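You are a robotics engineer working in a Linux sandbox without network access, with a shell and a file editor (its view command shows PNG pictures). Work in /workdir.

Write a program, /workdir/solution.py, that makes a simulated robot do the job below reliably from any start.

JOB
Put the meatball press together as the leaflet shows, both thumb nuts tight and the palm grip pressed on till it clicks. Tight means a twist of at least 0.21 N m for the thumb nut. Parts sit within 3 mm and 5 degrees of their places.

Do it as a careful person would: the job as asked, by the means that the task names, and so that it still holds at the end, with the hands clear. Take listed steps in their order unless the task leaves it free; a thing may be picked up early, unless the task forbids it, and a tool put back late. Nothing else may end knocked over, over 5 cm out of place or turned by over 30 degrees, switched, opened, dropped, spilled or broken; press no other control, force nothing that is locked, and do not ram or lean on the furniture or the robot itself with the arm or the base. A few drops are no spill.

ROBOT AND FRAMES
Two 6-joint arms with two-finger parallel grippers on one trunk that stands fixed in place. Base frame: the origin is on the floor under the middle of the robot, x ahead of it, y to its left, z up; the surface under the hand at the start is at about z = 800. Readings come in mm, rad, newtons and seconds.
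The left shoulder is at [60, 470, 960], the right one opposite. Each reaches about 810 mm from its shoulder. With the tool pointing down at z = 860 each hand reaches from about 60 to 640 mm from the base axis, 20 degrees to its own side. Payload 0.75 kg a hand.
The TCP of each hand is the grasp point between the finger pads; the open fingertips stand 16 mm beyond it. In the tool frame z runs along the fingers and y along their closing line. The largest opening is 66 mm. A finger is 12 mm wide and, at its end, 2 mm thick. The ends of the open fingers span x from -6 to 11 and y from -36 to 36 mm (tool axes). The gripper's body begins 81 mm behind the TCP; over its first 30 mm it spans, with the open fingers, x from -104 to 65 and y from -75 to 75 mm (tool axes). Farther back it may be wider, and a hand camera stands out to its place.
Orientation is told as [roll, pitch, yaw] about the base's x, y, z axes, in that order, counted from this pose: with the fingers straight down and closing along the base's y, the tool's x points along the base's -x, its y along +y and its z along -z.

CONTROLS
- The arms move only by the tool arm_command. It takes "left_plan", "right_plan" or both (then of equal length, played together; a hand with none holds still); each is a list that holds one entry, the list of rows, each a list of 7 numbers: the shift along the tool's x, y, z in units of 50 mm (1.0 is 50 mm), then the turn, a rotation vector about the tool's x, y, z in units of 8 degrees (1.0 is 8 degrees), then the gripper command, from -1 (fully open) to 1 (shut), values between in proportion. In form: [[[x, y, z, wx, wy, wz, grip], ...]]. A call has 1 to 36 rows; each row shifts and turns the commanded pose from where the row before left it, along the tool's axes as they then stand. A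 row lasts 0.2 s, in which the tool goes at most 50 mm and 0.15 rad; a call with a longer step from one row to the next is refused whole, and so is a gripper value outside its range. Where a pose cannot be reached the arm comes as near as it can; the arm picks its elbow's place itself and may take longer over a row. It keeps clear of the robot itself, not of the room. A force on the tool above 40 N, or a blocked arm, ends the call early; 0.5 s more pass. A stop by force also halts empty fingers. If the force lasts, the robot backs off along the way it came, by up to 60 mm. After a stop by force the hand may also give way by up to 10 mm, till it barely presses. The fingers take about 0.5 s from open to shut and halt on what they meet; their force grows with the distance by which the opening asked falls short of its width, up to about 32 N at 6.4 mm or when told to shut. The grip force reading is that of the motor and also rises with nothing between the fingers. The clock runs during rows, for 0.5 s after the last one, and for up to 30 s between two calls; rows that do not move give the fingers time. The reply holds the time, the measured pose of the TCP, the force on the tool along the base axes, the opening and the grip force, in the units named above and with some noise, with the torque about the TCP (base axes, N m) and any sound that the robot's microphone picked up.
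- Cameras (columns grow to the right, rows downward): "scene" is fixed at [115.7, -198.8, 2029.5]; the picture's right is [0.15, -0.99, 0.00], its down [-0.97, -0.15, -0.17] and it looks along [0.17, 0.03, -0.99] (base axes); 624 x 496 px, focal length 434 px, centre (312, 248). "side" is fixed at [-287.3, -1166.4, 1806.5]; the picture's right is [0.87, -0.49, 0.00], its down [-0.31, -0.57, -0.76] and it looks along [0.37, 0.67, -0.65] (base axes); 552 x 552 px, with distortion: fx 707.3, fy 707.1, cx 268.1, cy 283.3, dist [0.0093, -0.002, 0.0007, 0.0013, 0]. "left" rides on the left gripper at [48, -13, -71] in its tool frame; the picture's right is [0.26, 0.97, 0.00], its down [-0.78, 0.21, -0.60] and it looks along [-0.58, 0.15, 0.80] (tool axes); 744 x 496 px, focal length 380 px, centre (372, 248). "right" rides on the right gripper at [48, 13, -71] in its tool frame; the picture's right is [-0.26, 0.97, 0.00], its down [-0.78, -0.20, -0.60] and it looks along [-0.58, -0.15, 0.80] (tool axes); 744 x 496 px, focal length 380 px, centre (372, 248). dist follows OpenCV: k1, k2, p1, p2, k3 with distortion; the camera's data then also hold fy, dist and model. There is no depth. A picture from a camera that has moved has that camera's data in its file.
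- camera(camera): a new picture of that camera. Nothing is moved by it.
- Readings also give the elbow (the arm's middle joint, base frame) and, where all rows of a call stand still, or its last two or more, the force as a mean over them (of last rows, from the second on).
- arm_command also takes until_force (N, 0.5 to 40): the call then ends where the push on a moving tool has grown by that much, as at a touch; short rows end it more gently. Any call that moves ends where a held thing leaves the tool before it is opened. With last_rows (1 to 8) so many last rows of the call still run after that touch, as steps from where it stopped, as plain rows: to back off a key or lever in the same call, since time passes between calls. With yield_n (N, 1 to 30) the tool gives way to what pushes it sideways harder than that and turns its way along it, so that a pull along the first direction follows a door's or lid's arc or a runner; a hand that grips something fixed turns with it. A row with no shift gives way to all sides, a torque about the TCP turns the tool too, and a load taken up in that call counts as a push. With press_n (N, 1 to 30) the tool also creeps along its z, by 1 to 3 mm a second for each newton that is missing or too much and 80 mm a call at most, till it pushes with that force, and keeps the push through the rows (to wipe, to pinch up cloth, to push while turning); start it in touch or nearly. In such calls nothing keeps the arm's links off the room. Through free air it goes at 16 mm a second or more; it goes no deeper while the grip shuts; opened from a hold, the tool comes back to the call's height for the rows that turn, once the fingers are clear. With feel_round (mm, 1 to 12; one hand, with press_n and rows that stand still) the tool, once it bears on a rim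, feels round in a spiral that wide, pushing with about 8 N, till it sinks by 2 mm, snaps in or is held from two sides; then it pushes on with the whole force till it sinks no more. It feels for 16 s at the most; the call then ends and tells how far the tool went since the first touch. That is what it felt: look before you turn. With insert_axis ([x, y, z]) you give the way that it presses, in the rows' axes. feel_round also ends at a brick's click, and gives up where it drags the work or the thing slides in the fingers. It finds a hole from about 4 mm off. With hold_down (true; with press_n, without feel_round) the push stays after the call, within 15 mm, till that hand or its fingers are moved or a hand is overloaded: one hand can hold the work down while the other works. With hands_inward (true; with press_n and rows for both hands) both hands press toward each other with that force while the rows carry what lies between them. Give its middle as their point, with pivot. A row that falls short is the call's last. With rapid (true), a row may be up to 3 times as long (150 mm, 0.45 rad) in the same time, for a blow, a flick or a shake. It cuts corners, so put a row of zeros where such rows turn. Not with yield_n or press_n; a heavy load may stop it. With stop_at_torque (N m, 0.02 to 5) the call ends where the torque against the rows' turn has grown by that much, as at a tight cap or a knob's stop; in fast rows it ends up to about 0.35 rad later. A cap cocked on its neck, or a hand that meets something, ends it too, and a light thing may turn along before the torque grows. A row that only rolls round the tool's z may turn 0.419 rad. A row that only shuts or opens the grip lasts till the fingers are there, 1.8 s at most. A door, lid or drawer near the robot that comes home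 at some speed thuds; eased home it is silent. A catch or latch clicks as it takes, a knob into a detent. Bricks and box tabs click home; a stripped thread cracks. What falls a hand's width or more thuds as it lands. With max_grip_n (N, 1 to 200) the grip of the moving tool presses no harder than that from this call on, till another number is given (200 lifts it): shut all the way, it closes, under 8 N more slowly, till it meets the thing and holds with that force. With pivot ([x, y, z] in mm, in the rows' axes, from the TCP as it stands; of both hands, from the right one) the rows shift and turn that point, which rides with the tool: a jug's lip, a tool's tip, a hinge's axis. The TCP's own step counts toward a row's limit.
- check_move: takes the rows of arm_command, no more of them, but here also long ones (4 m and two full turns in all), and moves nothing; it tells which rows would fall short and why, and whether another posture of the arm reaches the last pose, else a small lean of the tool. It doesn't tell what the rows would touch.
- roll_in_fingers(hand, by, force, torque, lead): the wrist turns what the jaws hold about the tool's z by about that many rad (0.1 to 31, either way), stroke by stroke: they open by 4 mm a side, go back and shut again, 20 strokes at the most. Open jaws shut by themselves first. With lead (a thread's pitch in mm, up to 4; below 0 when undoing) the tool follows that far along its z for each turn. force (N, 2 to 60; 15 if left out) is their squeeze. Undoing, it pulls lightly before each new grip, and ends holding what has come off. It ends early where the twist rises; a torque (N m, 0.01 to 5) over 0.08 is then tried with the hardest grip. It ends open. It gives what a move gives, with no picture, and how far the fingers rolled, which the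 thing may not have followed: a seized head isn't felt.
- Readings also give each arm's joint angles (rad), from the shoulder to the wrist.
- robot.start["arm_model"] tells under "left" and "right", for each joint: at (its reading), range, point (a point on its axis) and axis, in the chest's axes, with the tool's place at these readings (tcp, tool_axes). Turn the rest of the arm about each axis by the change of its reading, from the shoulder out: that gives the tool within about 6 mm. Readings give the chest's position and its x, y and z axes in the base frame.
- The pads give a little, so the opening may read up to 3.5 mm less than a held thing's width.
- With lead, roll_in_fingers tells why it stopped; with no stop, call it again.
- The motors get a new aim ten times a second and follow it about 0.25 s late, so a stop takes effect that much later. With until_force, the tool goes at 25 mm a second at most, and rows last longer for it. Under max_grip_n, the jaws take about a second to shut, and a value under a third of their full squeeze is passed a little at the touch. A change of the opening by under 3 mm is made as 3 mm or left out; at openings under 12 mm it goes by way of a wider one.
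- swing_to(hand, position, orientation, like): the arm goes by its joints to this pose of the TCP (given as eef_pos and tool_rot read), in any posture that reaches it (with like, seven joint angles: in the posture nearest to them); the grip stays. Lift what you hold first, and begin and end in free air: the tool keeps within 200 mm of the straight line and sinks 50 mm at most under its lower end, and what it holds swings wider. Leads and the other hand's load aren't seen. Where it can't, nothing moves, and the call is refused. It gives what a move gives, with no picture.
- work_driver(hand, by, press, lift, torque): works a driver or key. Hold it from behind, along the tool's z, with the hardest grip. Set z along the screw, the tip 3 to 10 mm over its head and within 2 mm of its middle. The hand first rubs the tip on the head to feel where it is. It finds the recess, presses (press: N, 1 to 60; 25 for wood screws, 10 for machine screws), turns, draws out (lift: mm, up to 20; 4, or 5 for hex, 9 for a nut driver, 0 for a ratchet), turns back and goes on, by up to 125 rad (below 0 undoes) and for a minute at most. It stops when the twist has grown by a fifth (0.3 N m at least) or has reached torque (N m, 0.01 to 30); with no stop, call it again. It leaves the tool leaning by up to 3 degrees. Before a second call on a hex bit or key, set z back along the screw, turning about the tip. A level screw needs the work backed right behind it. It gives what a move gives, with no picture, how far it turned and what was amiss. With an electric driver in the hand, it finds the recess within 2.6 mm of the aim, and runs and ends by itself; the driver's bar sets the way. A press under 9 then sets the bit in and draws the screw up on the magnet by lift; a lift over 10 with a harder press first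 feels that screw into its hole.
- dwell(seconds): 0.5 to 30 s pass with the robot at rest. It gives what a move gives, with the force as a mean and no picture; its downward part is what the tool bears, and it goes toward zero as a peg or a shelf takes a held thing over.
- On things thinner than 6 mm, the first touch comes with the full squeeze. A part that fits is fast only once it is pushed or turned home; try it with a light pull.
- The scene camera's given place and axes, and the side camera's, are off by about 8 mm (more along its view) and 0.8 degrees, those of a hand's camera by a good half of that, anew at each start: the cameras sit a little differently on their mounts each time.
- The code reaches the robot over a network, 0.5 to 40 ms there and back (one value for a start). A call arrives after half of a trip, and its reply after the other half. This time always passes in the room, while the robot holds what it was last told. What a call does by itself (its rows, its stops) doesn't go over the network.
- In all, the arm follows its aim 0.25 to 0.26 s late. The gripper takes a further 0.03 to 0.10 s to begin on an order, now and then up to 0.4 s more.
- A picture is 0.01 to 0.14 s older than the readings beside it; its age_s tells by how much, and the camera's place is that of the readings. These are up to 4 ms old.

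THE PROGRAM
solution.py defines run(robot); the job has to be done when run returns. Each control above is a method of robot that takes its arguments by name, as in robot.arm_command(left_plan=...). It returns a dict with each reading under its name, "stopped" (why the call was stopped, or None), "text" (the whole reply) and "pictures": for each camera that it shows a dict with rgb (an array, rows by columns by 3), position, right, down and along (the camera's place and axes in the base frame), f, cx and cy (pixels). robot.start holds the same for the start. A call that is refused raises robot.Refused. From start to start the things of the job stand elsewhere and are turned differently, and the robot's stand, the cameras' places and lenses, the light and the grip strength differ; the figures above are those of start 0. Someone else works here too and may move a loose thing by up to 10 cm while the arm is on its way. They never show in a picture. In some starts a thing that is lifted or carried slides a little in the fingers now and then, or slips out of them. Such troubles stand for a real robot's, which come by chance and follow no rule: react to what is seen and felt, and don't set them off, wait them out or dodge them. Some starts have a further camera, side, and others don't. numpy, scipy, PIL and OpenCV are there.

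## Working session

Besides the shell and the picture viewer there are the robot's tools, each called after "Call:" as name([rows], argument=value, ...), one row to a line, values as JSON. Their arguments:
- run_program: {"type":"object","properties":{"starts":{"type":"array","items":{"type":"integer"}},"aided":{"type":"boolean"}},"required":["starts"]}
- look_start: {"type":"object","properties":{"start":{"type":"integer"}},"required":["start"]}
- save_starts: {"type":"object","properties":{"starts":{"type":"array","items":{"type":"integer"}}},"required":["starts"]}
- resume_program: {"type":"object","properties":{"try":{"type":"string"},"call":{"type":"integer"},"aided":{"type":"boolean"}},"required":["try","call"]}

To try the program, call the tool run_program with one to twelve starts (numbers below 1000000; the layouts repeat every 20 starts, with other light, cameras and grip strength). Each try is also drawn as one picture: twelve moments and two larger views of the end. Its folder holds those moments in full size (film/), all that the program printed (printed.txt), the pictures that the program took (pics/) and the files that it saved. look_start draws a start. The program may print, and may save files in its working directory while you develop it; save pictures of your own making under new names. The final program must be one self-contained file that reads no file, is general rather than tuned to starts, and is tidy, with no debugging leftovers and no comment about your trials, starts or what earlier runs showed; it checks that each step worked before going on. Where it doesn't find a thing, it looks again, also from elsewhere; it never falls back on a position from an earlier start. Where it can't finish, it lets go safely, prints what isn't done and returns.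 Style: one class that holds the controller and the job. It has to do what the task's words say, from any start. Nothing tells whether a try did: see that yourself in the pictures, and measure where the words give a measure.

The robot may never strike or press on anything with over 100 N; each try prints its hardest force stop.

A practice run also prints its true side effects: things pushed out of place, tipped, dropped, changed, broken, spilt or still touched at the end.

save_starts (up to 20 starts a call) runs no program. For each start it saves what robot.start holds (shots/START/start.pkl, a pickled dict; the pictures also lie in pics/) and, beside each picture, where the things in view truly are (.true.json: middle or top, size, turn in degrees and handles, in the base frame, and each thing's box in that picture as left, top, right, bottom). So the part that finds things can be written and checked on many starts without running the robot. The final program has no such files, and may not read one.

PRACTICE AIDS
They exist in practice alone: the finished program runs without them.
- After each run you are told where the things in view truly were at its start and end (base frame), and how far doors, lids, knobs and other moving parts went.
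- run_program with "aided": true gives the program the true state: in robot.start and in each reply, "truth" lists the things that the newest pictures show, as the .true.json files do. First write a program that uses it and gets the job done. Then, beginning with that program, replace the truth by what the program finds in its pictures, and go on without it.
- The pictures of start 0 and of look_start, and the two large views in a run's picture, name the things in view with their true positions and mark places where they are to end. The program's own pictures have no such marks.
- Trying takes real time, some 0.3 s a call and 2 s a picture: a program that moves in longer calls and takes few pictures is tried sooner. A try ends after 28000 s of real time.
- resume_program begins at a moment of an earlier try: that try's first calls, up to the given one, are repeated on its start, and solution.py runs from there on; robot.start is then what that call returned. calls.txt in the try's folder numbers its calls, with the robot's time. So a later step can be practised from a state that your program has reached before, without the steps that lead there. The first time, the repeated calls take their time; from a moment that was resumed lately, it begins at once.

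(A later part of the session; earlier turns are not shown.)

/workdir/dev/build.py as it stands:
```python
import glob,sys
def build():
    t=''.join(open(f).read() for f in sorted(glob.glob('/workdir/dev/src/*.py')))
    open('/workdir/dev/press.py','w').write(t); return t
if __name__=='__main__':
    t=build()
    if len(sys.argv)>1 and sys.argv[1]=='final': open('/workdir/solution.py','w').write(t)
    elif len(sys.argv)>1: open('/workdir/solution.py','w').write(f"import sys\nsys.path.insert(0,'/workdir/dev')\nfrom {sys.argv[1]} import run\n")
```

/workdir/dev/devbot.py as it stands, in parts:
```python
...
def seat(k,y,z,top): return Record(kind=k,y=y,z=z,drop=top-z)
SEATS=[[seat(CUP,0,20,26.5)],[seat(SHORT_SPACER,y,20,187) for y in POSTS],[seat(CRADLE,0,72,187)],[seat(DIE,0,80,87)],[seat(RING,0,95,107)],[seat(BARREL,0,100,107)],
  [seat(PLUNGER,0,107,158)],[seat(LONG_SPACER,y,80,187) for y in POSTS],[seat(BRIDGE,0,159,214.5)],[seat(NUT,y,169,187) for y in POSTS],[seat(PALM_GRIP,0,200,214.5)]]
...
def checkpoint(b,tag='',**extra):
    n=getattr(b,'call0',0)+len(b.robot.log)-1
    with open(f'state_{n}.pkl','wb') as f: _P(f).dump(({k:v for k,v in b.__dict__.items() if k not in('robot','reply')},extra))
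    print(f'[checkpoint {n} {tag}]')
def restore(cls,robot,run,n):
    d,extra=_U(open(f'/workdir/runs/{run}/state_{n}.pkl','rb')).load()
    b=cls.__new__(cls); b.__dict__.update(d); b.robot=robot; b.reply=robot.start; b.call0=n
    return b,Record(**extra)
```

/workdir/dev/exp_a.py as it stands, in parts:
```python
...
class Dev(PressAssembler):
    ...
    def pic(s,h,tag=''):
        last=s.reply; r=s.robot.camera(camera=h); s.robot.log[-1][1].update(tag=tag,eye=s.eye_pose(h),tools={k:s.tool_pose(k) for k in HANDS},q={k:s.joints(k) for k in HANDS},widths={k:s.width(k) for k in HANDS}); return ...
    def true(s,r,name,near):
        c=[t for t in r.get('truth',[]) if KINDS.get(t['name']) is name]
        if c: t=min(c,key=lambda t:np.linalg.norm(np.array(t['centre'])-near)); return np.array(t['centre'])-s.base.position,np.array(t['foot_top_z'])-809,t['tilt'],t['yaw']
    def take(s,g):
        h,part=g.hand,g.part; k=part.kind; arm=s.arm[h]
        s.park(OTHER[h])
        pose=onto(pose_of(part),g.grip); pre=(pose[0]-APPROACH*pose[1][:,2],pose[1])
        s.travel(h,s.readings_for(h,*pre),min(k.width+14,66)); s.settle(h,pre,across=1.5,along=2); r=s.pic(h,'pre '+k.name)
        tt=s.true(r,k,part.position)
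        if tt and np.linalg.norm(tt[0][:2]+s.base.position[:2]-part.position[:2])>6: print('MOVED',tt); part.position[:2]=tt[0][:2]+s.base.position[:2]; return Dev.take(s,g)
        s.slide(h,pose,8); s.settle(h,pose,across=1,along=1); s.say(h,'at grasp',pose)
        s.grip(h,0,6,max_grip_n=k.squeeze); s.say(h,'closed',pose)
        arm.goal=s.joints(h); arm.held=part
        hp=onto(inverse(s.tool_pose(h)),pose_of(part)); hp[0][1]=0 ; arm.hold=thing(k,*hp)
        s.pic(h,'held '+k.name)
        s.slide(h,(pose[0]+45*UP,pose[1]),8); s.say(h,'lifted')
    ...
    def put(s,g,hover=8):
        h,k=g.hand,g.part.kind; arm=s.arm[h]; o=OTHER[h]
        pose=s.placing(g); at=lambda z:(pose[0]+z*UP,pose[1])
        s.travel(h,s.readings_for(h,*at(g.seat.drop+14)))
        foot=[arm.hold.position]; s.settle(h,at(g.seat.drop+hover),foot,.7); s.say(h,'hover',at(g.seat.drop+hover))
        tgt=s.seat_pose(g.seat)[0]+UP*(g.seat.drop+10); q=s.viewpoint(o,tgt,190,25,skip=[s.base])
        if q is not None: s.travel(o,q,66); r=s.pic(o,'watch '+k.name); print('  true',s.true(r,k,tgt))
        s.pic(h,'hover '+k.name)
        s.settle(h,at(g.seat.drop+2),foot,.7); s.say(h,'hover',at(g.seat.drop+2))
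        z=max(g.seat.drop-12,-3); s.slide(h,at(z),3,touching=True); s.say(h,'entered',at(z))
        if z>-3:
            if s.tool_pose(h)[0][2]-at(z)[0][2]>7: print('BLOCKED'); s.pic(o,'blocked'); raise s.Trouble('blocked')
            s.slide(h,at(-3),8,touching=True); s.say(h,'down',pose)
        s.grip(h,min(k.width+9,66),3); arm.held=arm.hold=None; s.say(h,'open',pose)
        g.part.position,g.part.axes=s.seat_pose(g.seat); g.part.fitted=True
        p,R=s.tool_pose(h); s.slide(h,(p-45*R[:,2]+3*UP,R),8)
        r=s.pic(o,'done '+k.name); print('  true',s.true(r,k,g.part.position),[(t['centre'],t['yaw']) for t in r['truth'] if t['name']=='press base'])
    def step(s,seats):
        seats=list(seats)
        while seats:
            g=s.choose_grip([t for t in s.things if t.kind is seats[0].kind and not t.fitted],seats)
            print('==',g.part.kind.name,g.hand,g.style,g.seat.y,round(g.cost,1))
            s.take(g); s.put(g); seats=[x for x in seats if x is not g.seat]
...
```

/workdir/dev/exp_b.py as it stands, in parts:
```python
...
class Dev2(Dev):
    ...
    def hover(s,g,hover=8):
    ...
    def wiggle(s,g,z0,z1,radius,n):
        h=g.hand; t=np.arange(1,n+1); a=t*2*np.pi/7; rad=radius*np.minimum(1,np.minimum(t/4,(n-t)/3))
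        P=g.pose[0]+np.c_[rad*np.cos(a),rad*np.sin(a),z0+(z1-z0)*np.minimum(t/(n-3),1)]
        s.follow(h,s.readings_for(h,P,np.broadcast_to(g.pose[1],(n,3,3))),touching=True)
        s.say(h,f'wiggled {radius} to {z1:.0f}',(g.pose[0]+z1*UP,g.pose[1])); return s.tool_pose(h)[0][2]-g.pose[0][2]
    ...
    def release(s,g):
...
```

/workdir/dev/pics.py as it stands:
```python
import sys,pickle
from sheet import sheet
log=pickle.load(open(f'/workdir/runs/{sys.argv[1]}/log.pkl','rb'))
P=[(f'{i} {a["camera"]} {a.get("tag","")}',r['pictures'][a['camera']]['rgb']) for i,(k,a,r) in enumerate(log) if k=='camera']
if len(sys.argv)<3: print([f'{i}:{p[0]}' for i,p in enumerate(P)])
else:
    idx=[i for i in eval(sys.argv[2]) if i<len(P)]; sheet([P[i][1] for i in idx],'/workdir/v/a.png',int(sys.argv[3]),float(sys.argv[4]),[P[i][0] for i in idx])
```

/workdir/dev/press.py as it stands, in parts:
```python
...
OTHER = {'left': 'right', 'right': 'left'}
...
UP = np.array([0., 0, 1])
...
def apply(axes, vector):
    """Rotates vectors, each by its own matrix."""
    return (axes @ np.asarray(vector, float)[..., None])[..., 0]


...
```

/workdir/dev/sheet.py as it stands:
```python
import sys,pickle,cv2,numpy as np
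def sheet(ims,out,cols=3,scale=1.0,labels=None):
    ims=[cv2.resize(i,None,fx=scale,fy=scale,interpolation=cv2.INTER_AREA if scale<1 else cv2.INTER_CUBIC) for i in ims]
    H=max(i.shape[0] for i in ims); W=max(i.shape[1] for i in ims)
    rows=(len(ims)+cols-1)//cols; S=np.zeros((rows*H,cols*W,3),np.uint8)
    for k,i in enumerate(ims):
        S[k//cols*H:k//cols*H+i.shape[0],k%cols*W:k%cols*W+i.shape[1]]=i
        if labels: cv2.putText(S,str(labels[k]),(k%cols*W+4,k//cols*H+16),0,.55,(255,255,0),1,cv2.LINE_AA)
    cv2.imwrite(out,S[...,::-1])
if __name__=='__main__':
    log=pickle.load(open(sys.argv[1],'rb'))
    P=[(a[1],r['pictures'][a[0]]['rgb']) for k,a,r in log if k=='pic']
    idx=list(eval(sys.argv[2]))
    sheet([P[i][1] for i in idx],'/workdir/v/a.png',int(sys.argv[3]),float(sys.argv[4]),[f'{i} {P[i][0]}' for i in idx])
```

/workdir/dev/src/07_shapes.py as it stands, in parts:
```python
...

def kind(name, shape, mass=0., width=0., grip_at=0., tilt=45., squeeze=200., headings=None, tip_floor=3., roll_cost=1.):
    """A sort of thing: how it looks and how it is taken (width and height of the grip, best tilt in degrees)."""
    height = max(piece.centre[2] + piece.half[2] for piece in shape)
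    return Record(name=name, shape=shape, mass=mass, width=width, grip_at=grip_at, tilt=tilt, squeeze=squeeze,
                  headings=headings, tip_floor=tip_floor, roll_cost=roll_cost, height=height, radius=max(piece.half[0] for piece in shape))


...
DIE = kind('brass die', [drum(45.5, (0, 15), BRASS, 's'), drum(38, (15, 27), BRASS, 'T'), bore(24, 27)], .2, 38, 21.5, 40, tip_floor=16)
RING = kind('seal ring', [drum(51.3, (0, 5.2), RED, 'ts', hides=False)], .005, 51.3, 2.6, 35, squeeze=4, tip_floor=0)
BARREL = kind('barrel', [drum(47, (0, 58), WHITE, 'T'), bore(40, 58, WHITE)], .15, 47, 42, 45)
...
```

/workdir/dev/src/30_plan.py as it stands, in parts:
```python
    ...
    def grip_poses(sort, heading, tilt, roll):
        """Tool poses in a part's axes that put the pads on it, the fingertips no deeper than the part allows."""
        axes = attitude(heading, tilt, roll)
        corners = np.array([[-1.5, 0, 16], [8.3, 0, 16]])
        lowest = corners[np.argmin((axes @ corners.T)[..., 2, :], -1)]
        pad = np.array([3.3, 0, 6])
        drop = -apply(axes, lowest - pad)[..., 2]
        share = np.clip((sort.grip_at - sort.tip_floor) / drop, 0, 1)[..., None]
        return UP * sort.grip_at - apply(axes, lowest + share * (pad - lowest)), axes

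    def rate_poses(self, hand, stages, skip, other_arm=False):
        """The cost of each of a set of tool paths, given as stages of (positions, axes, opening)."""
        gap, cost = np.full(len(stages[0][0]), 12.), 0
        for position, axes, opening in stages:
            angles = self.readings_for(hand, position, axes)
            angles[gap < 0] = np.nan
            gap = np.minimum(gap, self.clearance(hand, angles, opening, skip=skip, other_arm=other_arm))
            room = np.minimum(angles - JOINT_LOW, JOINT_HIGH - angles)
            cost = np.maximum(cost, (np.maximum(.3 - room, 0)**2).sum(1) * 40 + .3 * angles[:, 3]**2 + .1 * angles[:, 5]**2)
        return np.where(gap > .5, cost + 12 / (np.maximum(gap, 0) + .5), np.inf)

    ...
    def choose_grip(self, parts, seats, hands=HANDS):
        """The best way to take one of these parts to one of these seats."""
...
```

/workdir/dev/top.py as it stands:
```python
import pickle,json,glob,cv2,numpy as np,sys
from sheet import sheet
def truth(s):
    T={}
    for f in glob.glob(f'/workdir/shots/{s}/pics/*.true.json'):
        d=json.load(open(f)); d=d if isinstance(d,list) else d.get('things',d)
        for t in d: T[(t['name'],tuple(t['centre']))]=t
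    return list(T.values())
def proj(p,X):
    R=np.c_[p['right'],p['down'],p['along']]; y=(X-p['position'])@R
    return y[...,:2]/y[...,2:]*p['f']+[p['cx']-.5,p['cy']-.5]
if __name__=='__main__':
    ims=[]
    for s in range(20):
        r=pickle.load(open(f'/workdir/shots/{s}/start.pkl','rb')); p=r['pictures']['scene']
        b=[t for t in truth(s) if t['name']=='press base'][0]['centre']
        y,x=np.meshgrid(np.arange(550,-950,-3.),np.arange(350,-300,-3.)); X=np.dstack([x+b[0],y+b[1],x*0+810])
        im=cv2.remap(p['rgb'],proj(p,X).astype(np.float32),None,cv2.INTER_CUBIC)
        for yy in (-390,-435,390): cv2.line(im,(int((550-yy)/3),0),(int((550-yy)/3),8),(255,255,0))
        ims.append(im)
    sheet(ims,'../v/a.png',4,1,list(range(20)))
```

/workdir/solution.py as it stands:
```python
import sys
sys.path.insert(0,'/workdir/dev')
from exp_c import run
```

View /workdir/v/a.png

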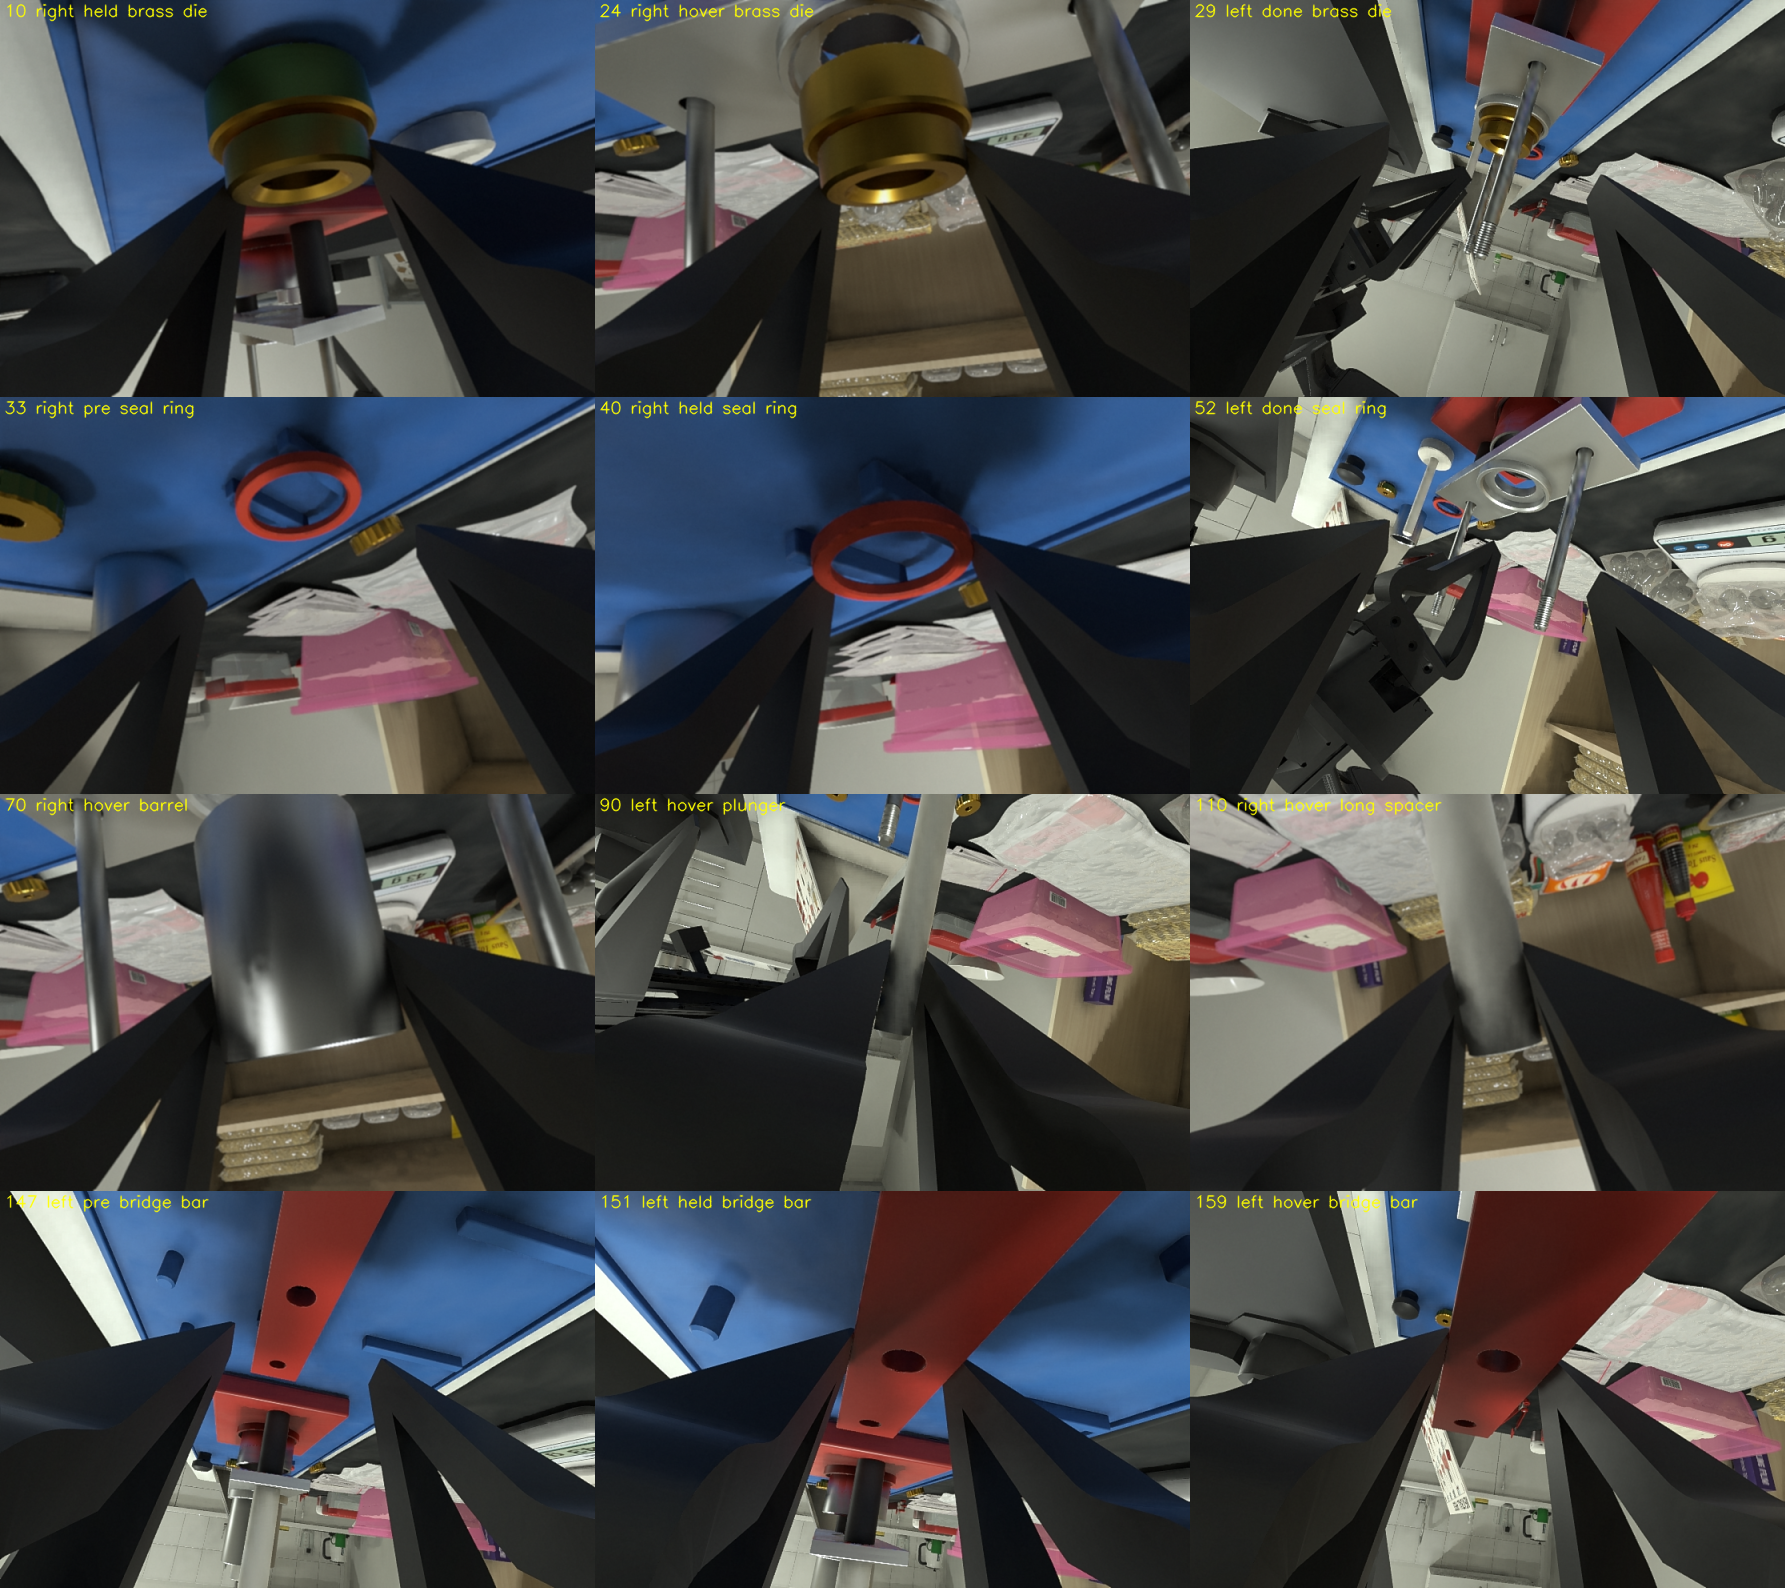

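```bash
cd /workdir/dev; head -3 ../runs/013_start8/calls.txt; tail -2 ../runs/013_start8/calls.txt; sed -i 's/.005, 51.3, 2.6, 35, squeeze=4, tip_floor=0)/.005, 51.3, 2.6, 35, tip_floor=-4)/' src/07_shapes.py
sed -i 's/s.grip(h,0,6,max_grip_n=k.squeeze)/s.grip(h,getattr(s,"ringw",49) if k is RING else 0,6,max_grip_n=k.squeeze)/; s/s.grip(h,min(k.width+9,66),3)/s.grip(h,min(k.width+9,66),3)/' exp_a.py
cat > exp_c.py <<'E'
from exp_b import *
@guarded
def run(robot):
    b,_=restore(Dev2,robot,'013_start8',133)
    b.ringw=49
    for seats in SEATS[4:5]: b.step(seats)
    checkpoint(b,'end')
E
python3 build.py exp_c
```

```text
1 2.6 s arm_command
2 7.0 s arm_command
3 14.1 s arm_command
268 578.3 s arm_command
269 578.3 s camera
```

Call:
resume_program(try="013_start8", call=133, aided=true)

```text
start 8: the program ran to its end; ended at 342 s after 22 calls; force stops 0; side effects: none; picture: runs/014_start8/film.png
truly, at the start (base frame, mm): catch cup middle [398.0, 358.0, 827.0], turned -90.0 degrees; cradle plate middle [410.0, 217.0, 824.0], turned -90.0 degrees; brass die middle [398.0, -138.0, 822.0], turned -90.0 degrees; seal ring middle [398.0, -223.0, 819.0], turned -90.0 degrees; press barrel middle [380.0, -330.0, 838.0], turned -73.0 degrees; press plunger middle [326.0, -131.0, 863.0], turned -149.0 degrees; bridge bar middle [334.0, 217.0, 822.0], turned -90.0 degrees; short spacer middle [267.0, -10.0, 835.0], turned -118.0 degrees; long spacer middle [258.0, 179.0, 848.0], turned -22.0 degrees; short spacer middle [292.0, 368.0, 835.0], turned 88.0 degrees; long spacer middle [267.0, 131.0, 848.0], turned 136.0 degrees; thumb nut middle [318.0, -285.0, 816.0], turned -173.0 degrees; thumb nut middle [465.0, -222.0, 810.0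], turned 168.0 degrees; palm grip middle [264.0, -267.0, 825.0], turned 174.0 degrees; press base middle [348.0, 12.0, 902.0], turned -90.0 degrees; draining board middle [348.0, 12.0, 812.0], turned -90.0 degrees
truly, at the end (base frame, mm): catch cup middle [349.0, 11.0, 847.0], turned 26.0 degrees; cradle plate middle [348.0, 12.0, 888.0], turned -90.0 degrees; brass die middle [347.0, 13.0, 902.0], turned 142.0 degrees; seal ring middle [482.0, -53.0, 802.0], turned -85.0 degrees; press barrel middle [380.0, -330.0, 838.0], turned -73.0 degrees; press plunger middle [326.0, -131.0, 863.0], turned -149.0 degrees; bridge bar middle [334.0, 217.0, 822.0], turned -90.0 degrees; short spacer middle [348.0, 73.0, 855.0], turned -90.0 degrees; long spacer middle [258.0, 179.0, 848.0], turned -22.0 degrees; short spacer middle [348.0, -51.0, 855.0], turned -153.0 degrees; long spacer middle [267.0, 131.0, 848.0], turned 136.0 degrees; thumb nut middle [318.0, -285.0, 816.0], turned -173.0 degrees; thumb nut middle [465.0, -222.0, 810.0], turned 168.0 degrees; palm grip middle [264.0, -267.0, 825.0], turned 174.0 degrees; press base middle [348.0, 12.0, 902.0], turned -90.0 degrees; draining board middle [348.0, 12.0, 812.0], turned -90.0 degrees
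[checkpoint 133 seal ring]
== seal ring right [-10.00  30.00   0.00] 0 6.1
#7 313.6 at grasp err [ 0.28 -0.51 -0.89] [-2.39 -1.29 -4.41] F [-1.2, -1.8, 2.3] M [0.19, 0.03, 0.0] w 65.6 0.0
#8 315.5 closed err [ 0.29 -0.65 -0.93] [-3.46 -0.86 -6.26] F [-1.1, -3.1, 1.5] M [0.22, -0.06, 0.14] w 49.1 1.1
#10 317.5 lifted  F [1.1, -0.3, -6.1] M [0.12, -0.09, 0.14] w 48.9 0.2
place cost 3.127421100471603 heading -0.6806227719471929
  #11 TEXT ['heard: thud']
#14 331.8 hover err [ 0.13  0.15 -0.42] [-1.95  3.41  1.42] F [0.5, 3.7, 3.1] M [-0.24, -0.06, -0.05] w 48.6 0.1
  true (array([134.00, -65.00,  -7.00]), array([-9.00, -4.00]), 0, -85.0)
[checkpoint 149 hover]
#17 336.8 wiggled 1.2 to -2 err [-1.79 -0.17  1.12] [ 0.41  4.88 -1.57] F [1.6, 3.6, 0.8] M [0.13, 0.05, 0.0] w 48.6 0.1
#18 337.8 down err [-0.55  0.67 -1.39] [ 1.57 -7.65  4.59] F [-1.9, -2.5, 8.0] M [-0.11, -0.05, -0.06] w 48.9 0.5
foot at [-0.45  0.69 93.61]
#20 340.0 open err [-1.10 -0.52 -0.53] [ 0.72 -5.80  5.45] F [5.1, 14.5, -1.9] M [-0.14, -0.01, -0.05] w 60.8 0.0
  true (array([134.00, -65.00,  -7.00]), array([-9.00, -4.00]), 0, -85.0) [([348.0, 12.0, 902.0], -90.0)]
[checkpoint 155 end]
```

```bash
cd /workdir/dev; python3 pics.py 014_start8 'range(9)' 3 0.8
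```

```text
(no output)
```

View /workdir/v/a.png

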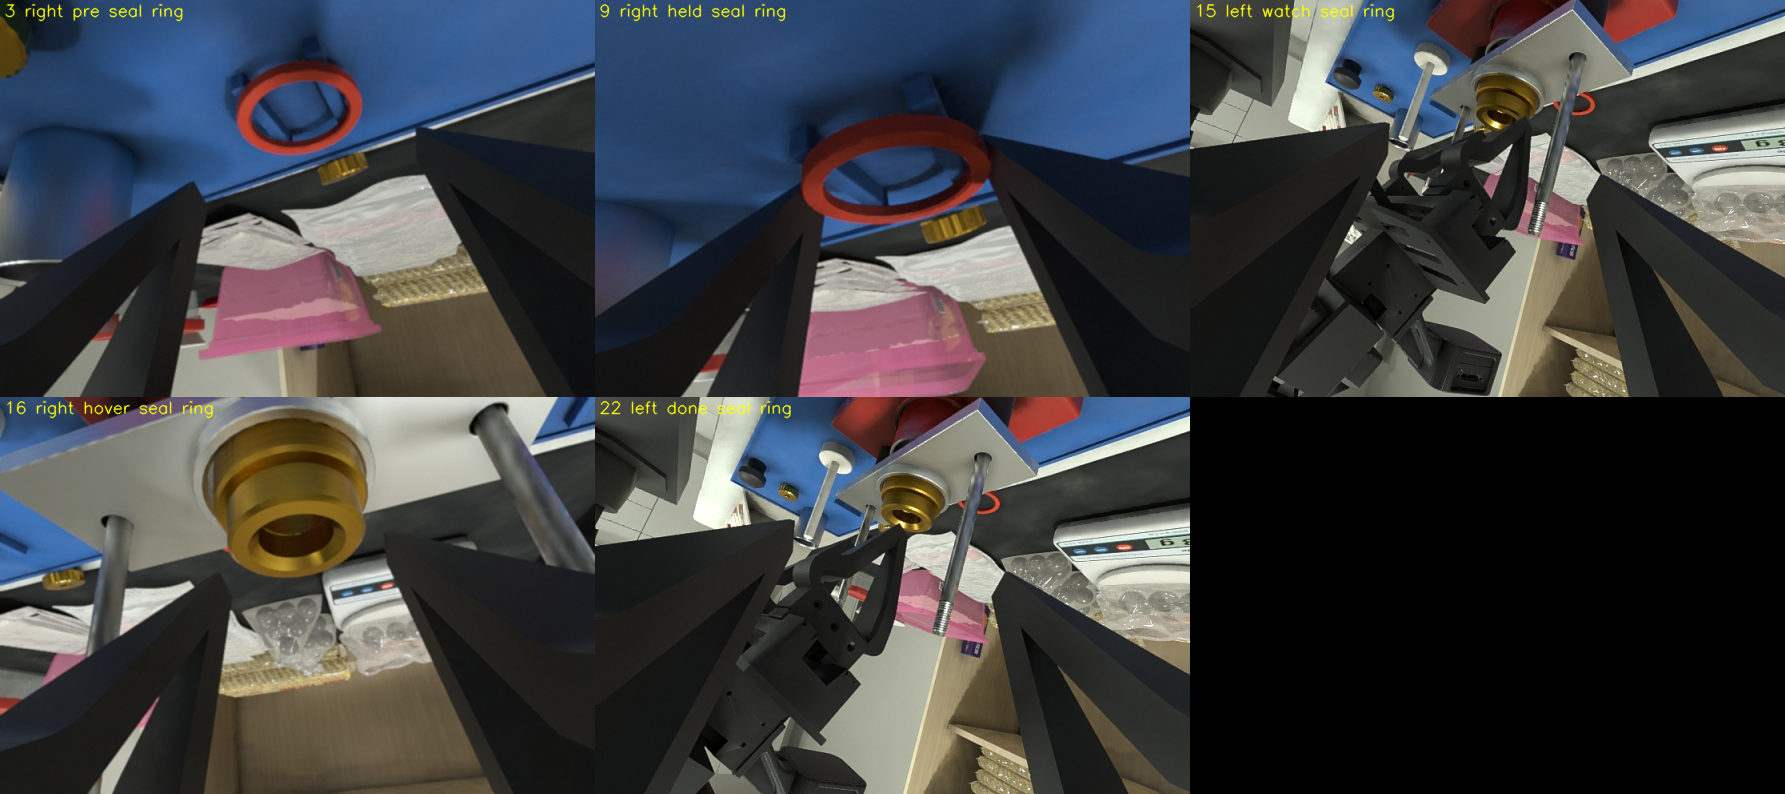

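```bash
cd /workdir/dev; python3 - <<'E'
p='src/07_shapes.py'; t=open(p).read()
t=t.replace(".005, 51.3, 2.6, 35, tip_floor=-4)",".005, 5.6, 3.5, 20, tip_floor=1.2, offset=22.8)")
t=t.replace("headings=None, tip_floor=3., roll_cost=1.):","headings=None, tip_floor=3., roll_cost=1., offset=0.):").replace("roll_cost=roll_cost,","roll_cost=roll_cost, offset=offset,")
open(p,'w').write(t)
p='src/30_plan.py'; t=open(p).read()
t=t.replace("return UP * sort.grip_at - apply(axes, lowest + share * (pad - lowest)), axes","return UP * sort.grip_at - apply(axes, lowest + share * (pad - lowest) + [0, sort.offset, 0]), axes")
t=t.replace("np.where(gap > .5, cost + 12 / (np.maximum(gap, 0) + .5), np.inf)","np.where(gap > -2, cost + 12 / (np.maximum(gap, 0) + .5), np.inf)")
open(p,'w').write(t)
t=open('exp_a.py').read()
t=t.replace('getattr(s,"ringw",49) if k is RING else 0','0').replace("hp[0][1]=0 ;","hp[0][1]=k.offset ;")
open('exp_a.py','w').write(t)
E
cat > exp_c.py <<'E'
from exp_b import *
@guarded
def run(robot):
    b,_=restore(Dev2,robot,'013_start8',133)
    g=b.choose_grip([t for t in b.things if t.kind is RING],[seat(RING,0,106,107)]); print(g.hand,g.style,g.cost)
    b.take(g); h=g.hand; r=b.pic(h,'lifted'); print(b.true(r,RING,g.part.position))
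    b.hover(g,5); checkpoint(b,'hover',g=g)
    b.wiggle(g,4,-5,1.2,18); r=b.pic(h,'down'); print(b.true(r,RING,g.part.position)); b.pic(OTHER[h],'down')
    b.release(g); b.pic(h,'after')
    checkpoint(b,'end')
E
python3 build.py exp_c
```

```text
(no output)
```

Call:
resume_program(try="013_start8", call=133, aided=true)

```text
start 8: the program ran to its end; ended at 347 s after 28 calls; force stops 0; side effects: none; picture: runs/015_start8/film.png
truly, at the start (base frame, mm): catch cup middle [398.0, 358.0, 827.0], turned -90.0 degrees; cradle plate middle [410.0, 217.0, 824.0], turned -90.0 degrees; brass die middle [398.0, -138.0, 822.0], turned -90.0 degrees; seal ring middle [398.0, -223.0, 819.0], turned -90.0 degrees; press barrel middle [380.0, -330.0, 838.0], turned -73.0 degrees; press plunger middle [326.0, -131.0, 863.0], turned -149.0 degrees; bridge bar middle [334.0, 217.0, 822.0], turned -90.0 degrees; short spacer middle [267.0, -10.0, 835.0], turned -118.0 degrees; long spacer middle [258.0, 179.0, 848.0], turned -22.0 degrees; short spacer middle [292.0, 368.0, 835.0], turned 88.0 degrees; long spacer middle [267.0, 131.0, 848.0], turned 136.0 degrees; thumb nut middle [318.0, -285.0, 816.0], turned -173.0 degrees; thumb nut middle [465.0, -222.0, 810.0], turned 168.0 degrees; palm grip middle [264.0, -267.0, 825.0], turned 174.0 degrees; press base middle [348.0, 12.0, 902.0], turned -90.0 degrees; draining board middle [348.0, 12.0, 812.0], turned -90.0 degrees
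truly, at the end (base frame, mm): catch cup middle [349.0, 11.0, 847.0], turned 26.0 degrees; cradle plate middle [347.0, 11.0, 888.0], turned -90.0 degrees; brass die middle [346.0, 11.0, 902.0], turned 139.0 degrees; seal ring middle [346.0, 10.0, 906.0], turned -79.0 degrees; press barrel middle [380.0, -330.0, 838.0], turned -73.0 degrees; press plunger middle [326.0, -131.0, 863.0], turned -149.0 degrees; bridge bar middle [334.0, 217.0, 822.0], turned -90.0 degrees; long spacer middle [258.0, 179.0, 848.0], turned -22.0 degrees; short spacer middle [348.0, -51.0, 855.0], turned -153.0 degrees; long spacer middle [267.0, 131.0, 848.0], turned 136.0 degrees; thumb nut middle [318.0, -285.0, 816.0], turned -173.0 degrees; thumb nut middle [465.0, -222.0, 810.0], turned 168.0 degrees; palm grip middle [264.0, -267.0, 825.0], turned 174.0 degrees; press base middle [348.0, 12.0, 902.0], turned -90.0 degrees; draining board middle [348.0, 12.0, 812.0], turned -90.0 degrees; light key middle [592.0, 22.0, 828.0], slid to -0.0 (shut 0.0, open 1.0)
truly, parts that move: light key slides from 0 (shut) to 1 (open) mm: -0 at the start, -0 to -0 on the way, -0 at the end
right [ 90.00  25.00   0.00] 21.758124462329768
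#8 317.0 at grasp err [ 0.46 -0.46  0.32] [ 0.93 -4.43  5.49] F [-5.8, -2.3, 3.1] M [-0.05, 0.14, 0.15] w 19.7 0.1
#9 318.9 closed err [ 0.93 -0.29  0.61] [ 1.37 -5.44  5.57] F [-4.9, -3.1, 1.6] M [-0.05, -0.01, 0.07] w 4.3 29.9
#11 320.9 lifted  F [0.0, -0.4, -5.5] M [0.13, -0.16, -0.12] w 4.3 30.4
(array([  51.00, -232.00,   55.00]), array([ 52.00,  58.00]), 1, -97.0)
place cost 10.292934731665259 heading 99.6517531046313
#18 338.3 hover err [ 0.08 -0.23  0.96] [-0.47  2.74 -0.32] F [-1.8, -1.8, -3.2] M [-0.1, 0.21, 0.04] w 4.3 30.9
  true (array([   0.00,    2.00,  116.00]), array([ 113.00,  118.00]), 1, -86.0)
[checkpoint 153 hover]
#21 342.6 wiggled 1.2 to -5 err [ 1.01  1.45  1.89] [10.05 -8.93 -5.41] F [5.4, 6.3, 1.1] M [0.03, -0.14, 0.0] w 3.5 30.1
(array([   1.00,    2.00,  107.00]), array([  99.00,  115.00]), 10, -80.0)
foot at [   1.17    1.77  102.65]
#25 344.9 open err [ 3.88  1.42 -1.13] [ 16.16 -15.92 -15.02] F [5.2, 6.6, -1.1] M [0.05, -0.05, -0.03] w 14.6 0.2
  true (array([-2.00, -2.00, 97.00]), array([  95.00,  100.00]), 0, -79.0) [([348.0, 12.0, 902.0], -90.0)]
[checkpoint 161 end]
```

```bash
cd /workdir/dev; python3 pics.py 015_start8 'range(9)' 3 0.8
```

```text
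(no output)
```

View /workdir/v/a.png

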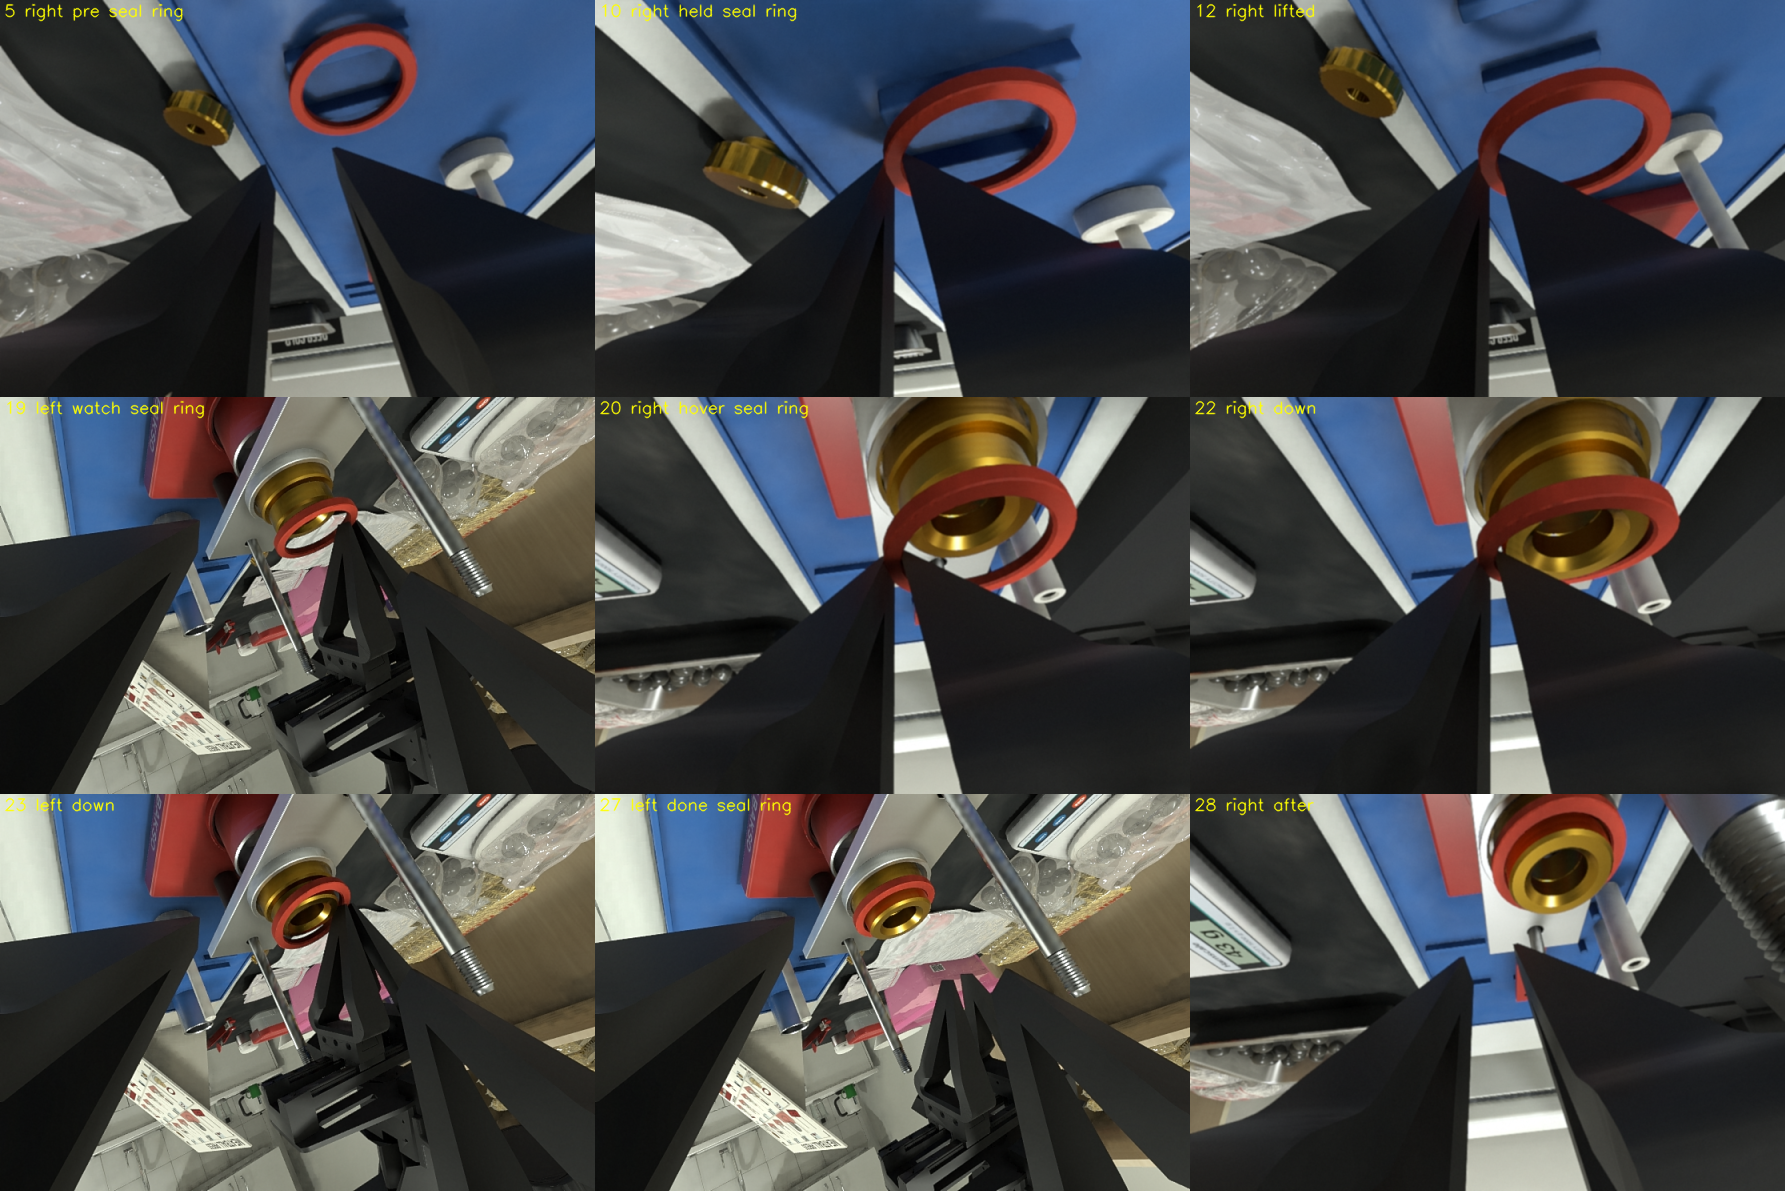

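```bash
cd /workdir/dev; cat > exp_c.py <<'E'
from exp_b import *
@guarded
def run(robot):
    b,_=restore(Dev2,robot,'015_start8',161)
    for t in b.things:
        if t.kind is RING: t.position[2]=809+95
    for seats in SEATS[5:9]: b.step(seats)
    checkpoint(b,'end')
E
python3 build.py exp_c
```

```text
(no output)
```

Call:
resume_program(try="015_start8", call=161, aided=true)

```text
start 8: the program ran to its end; ended at 628 s after 143 calls; force stops 0; side effects: none; picture: runs/016_start8/film.png
truly, at the start (base frame, mm): catch cup middle [398.0, 358.0, 827.0], turned -90.0 degrees; cradle plate middle [410.0, 217.0, 824.0], turned -90.0 degrees; brass die middle [398.0, -138.0, 822.0], turned -90.0 degrees; seal ring middle [398.0, -223.0, 819.0], turned -90.0 degrees; press barrel middle [380.0, -330.0, 838.0], turned -73.0 degrees; press plunger middle [326.0, -131.0, 863.0], turned -149.0 degrees; bridge bar middle [334.0, 217.0, 822.0], turned -90.0 degrees; short spacer middle [267.0, -10.0, 835.0], turned -118.0 degrees; long spacer middle [258.0, 179.0, 848.0], turned -22.0 degrees; short spacer middle [292.0, 368.0, 835.0], turned 88.0 degrees; long spacer middle [267.0, 131.0, 848.0], turned 136.0 degrees; thumb nut middle [318.0, -285.0, 816.0], turned -173.0 degrees; thumb nut middle [465.0, -222.0, 810.0], turned 168.0 degrees; palm grip middle [264.0, -267.0, 825.0], turned 174.0 degrees; press base middle [348.0, 12.0, 902.0], turned -90.0 degrees; draining board middle [348.0, 12.0, 812.0], turned -90.0 degrees
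truly, at the end (base frame, mm): cradle plate middle [348.0, 12.0, 888.0], turned -90.0 degrees; brass die middle [347.0, 13.0, 902.0], turned 140.0 degrees; seal ring middle [347.0, 12.0, 906.0], turned -79.0 degrees; press barrel middle [347.0, 12.0, 938.0], turned 5.0 degrees; press plunger middle [348.0, 12.0, 970.0], turned 173.0 degrees; bridge bar middle [348.0, 13.0, 973.0], turned -89.0 degrees; long spacer middle [349.0, 74.0, 928.0], turned -57.0 degrees; long spacer middle [348.0, -50.0, 928.0], turned 110.0 degrees; thumb nut middle [318.0, -285.0, 816.0], turned -173.0 degrees; thumb nut middle [465.0, -222.0, 810.0], turned 168.0 degrees; palm grip middle [264.0, -267.0, 825.0], turned 174.0 degrees; press base middle [348.0, 12.0, 902.0], turned -90.0 degrees; draining board middle [348.0, 12.0, 812.0], turned -90.0 degrees; light key middle [592.0, 22.0, 828.0], slid to -0.0 (shut 0.0, open 1.0); tare key middle [593.0, 44.0, 828.0], slid to -0.0 (shut 0.0, open 1.0); power key middle [593.0, 66.0, 828.0], slid to -0.0 (shut 0.0, open 1.0)
truly, parts that move: light key slides from 0 (shut) to 1 (open) mm: -0 at the start, -0 to -0 on the way, -0 at the end; tare key slides from 0 (shut) to 1 (open) mm: -0 at the start, -0 to -0 on the way, -0 at the end; power key slides from 0 (shut) to 1 (open) mm: -0 at the start, -0 to -0 on the way, -0 at the end
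1, -1.2] M [-0.04, 0.03, -0.08] w 28.6 0.1
  true (array([  0.00, -62.00, 119.00]), array([  80.00,  159.00]), 0, 110.0) [([348.0, 12.0, 902.0], -90.0)]
[checkpoint 249 long spacer]
== long spacer right [ 40.00  50.00   0.00] 62.0 4.0
#97 548.4 at grasp err [ 0.63  0.25  0.29] [ 0.31 -7.24  1.39] F [0.7, 3.8, -3.8] M [0.15, 0.1, 0.14] w 33.8 0.1
#98 550.4 closed err [ 0.61  0.46  0.85] [ -2.07 -10.40   5.49] F [0.9, 5.7, 0.2] M [-0.05, -0.12, -0.03] w 17.8 29.7
#100 552.4 lifted  F [0.5, 1.2, -6.2] M [0.16, -0.08, 0.16] w 17.8 30.4
place cost 2.3654905514716282 heading 9.919758728724577
#103 562.0 hover err [-0.26  0.29  0.16] [-0.65  1.53  5.04] F [5.7, 21.2, 3.8] M [-0.16, 0.08, -0.1] w 17.8 29.7
  true (array([   0.00,   63.00,  235.00]), array([ 195.00,  274.00]), 0, -54.0)
[checkpoint 266 hover]
#106 567.0 wiggled 1.2 to 93 err [-0.14 -1.82  0.35] [ 3.15  1.33 -2.14] F [3.2, 14.0, 3.2] M [-0.05, 0.14, -0.13] w 17.8 29.7
#107 570.4 down err [-0.56 -0.83  1.79] [  1.42 -10.18   6.13] F [-0.7, 3.0, 6.2] M [-0.25, 0.24, -0.17] w 17.3 30.1
foot at [  0.15  61.29  81.81]
#109 572.7 open err [-0.46 -1.39  4.15] [  0.86 -13.09   8.40] F [4.0, 16.3, -0.8] M [0.01, -0.01, -0.02] w 29.4 0.1
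  true (array([   1.00,   62.00,  119.00]), array([  80.00,  159.00]), 0, -57.0) [([348.0, 12.0, 902.0], -90.0)]
[checkpoint 272 bridge bar]
== bridge bar left [ 270.00   30.00    0.00] 0 4.4
#122 593.5 at grasp err [-0.40  0.43 -0.05] [-0.84 -0.13 -1.02] F [1.1, 0.3, -5.2] M [-0.04, 0.2, -0.19] w 44.0 0.1
#123 595.5 closed err [ 0.13  0.01  0.64] [-2.79 -1.31  0.37] F [0.4, -0.5, 0.2] M [0.11, -0.14, 0.01] w 29.7 30.3
#125 597.4 lifted  F [1.3, -1.7, -7.4] M [-0.06, -0.24, 0.13] w 29.7 30.4
place cost 2.4768062768151955 heading -89.84957055573594
#135 615.5 hover err [ 0.47 -0.19 -0.69] [ 0.04 -2.45 -4.32] F [7.5, -9.8, 0.9] M [-0.13, -0.05, 0.02] w 29.7 29.9
  true (array([   1.00,    0.00,  227.00]), array([ 222.00,  232.00]), 0, -90.0)
[checkpoint 298 hover]
#138 620.5 wiggled 1.2 to 42 err [-1.08  1.31 -1.07] [ 4.20  4.06  1.56] F [3.3, -4.7, -2.9] M [-0.21, -0.04, 0.03] w 29.7 30.3
#139 622.5 down err [-0.12 -0.08 -0.47] [-13.70   1.45   4.67] F [3.7, -2.6, 12.4] M [0.3, 0.15, -0.12] w 29.7 29.7
foot at [ -0.14  -0.37 158.54]
#141 625.6 open err [-0.52  1.20 -0.73] [-10.36   2.69   9.93] F [1.5, -1.4, 1.9] M [0.12, 0.16, -0.1] w 39.7 0.1
  true (array([   0.00,    1.00,  164.00]), array([ 159.00,  169.00]), 0, -89.0) [([348.0, 12.0, 902.0], -90.0)]
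[checkpoint 304 end]
```

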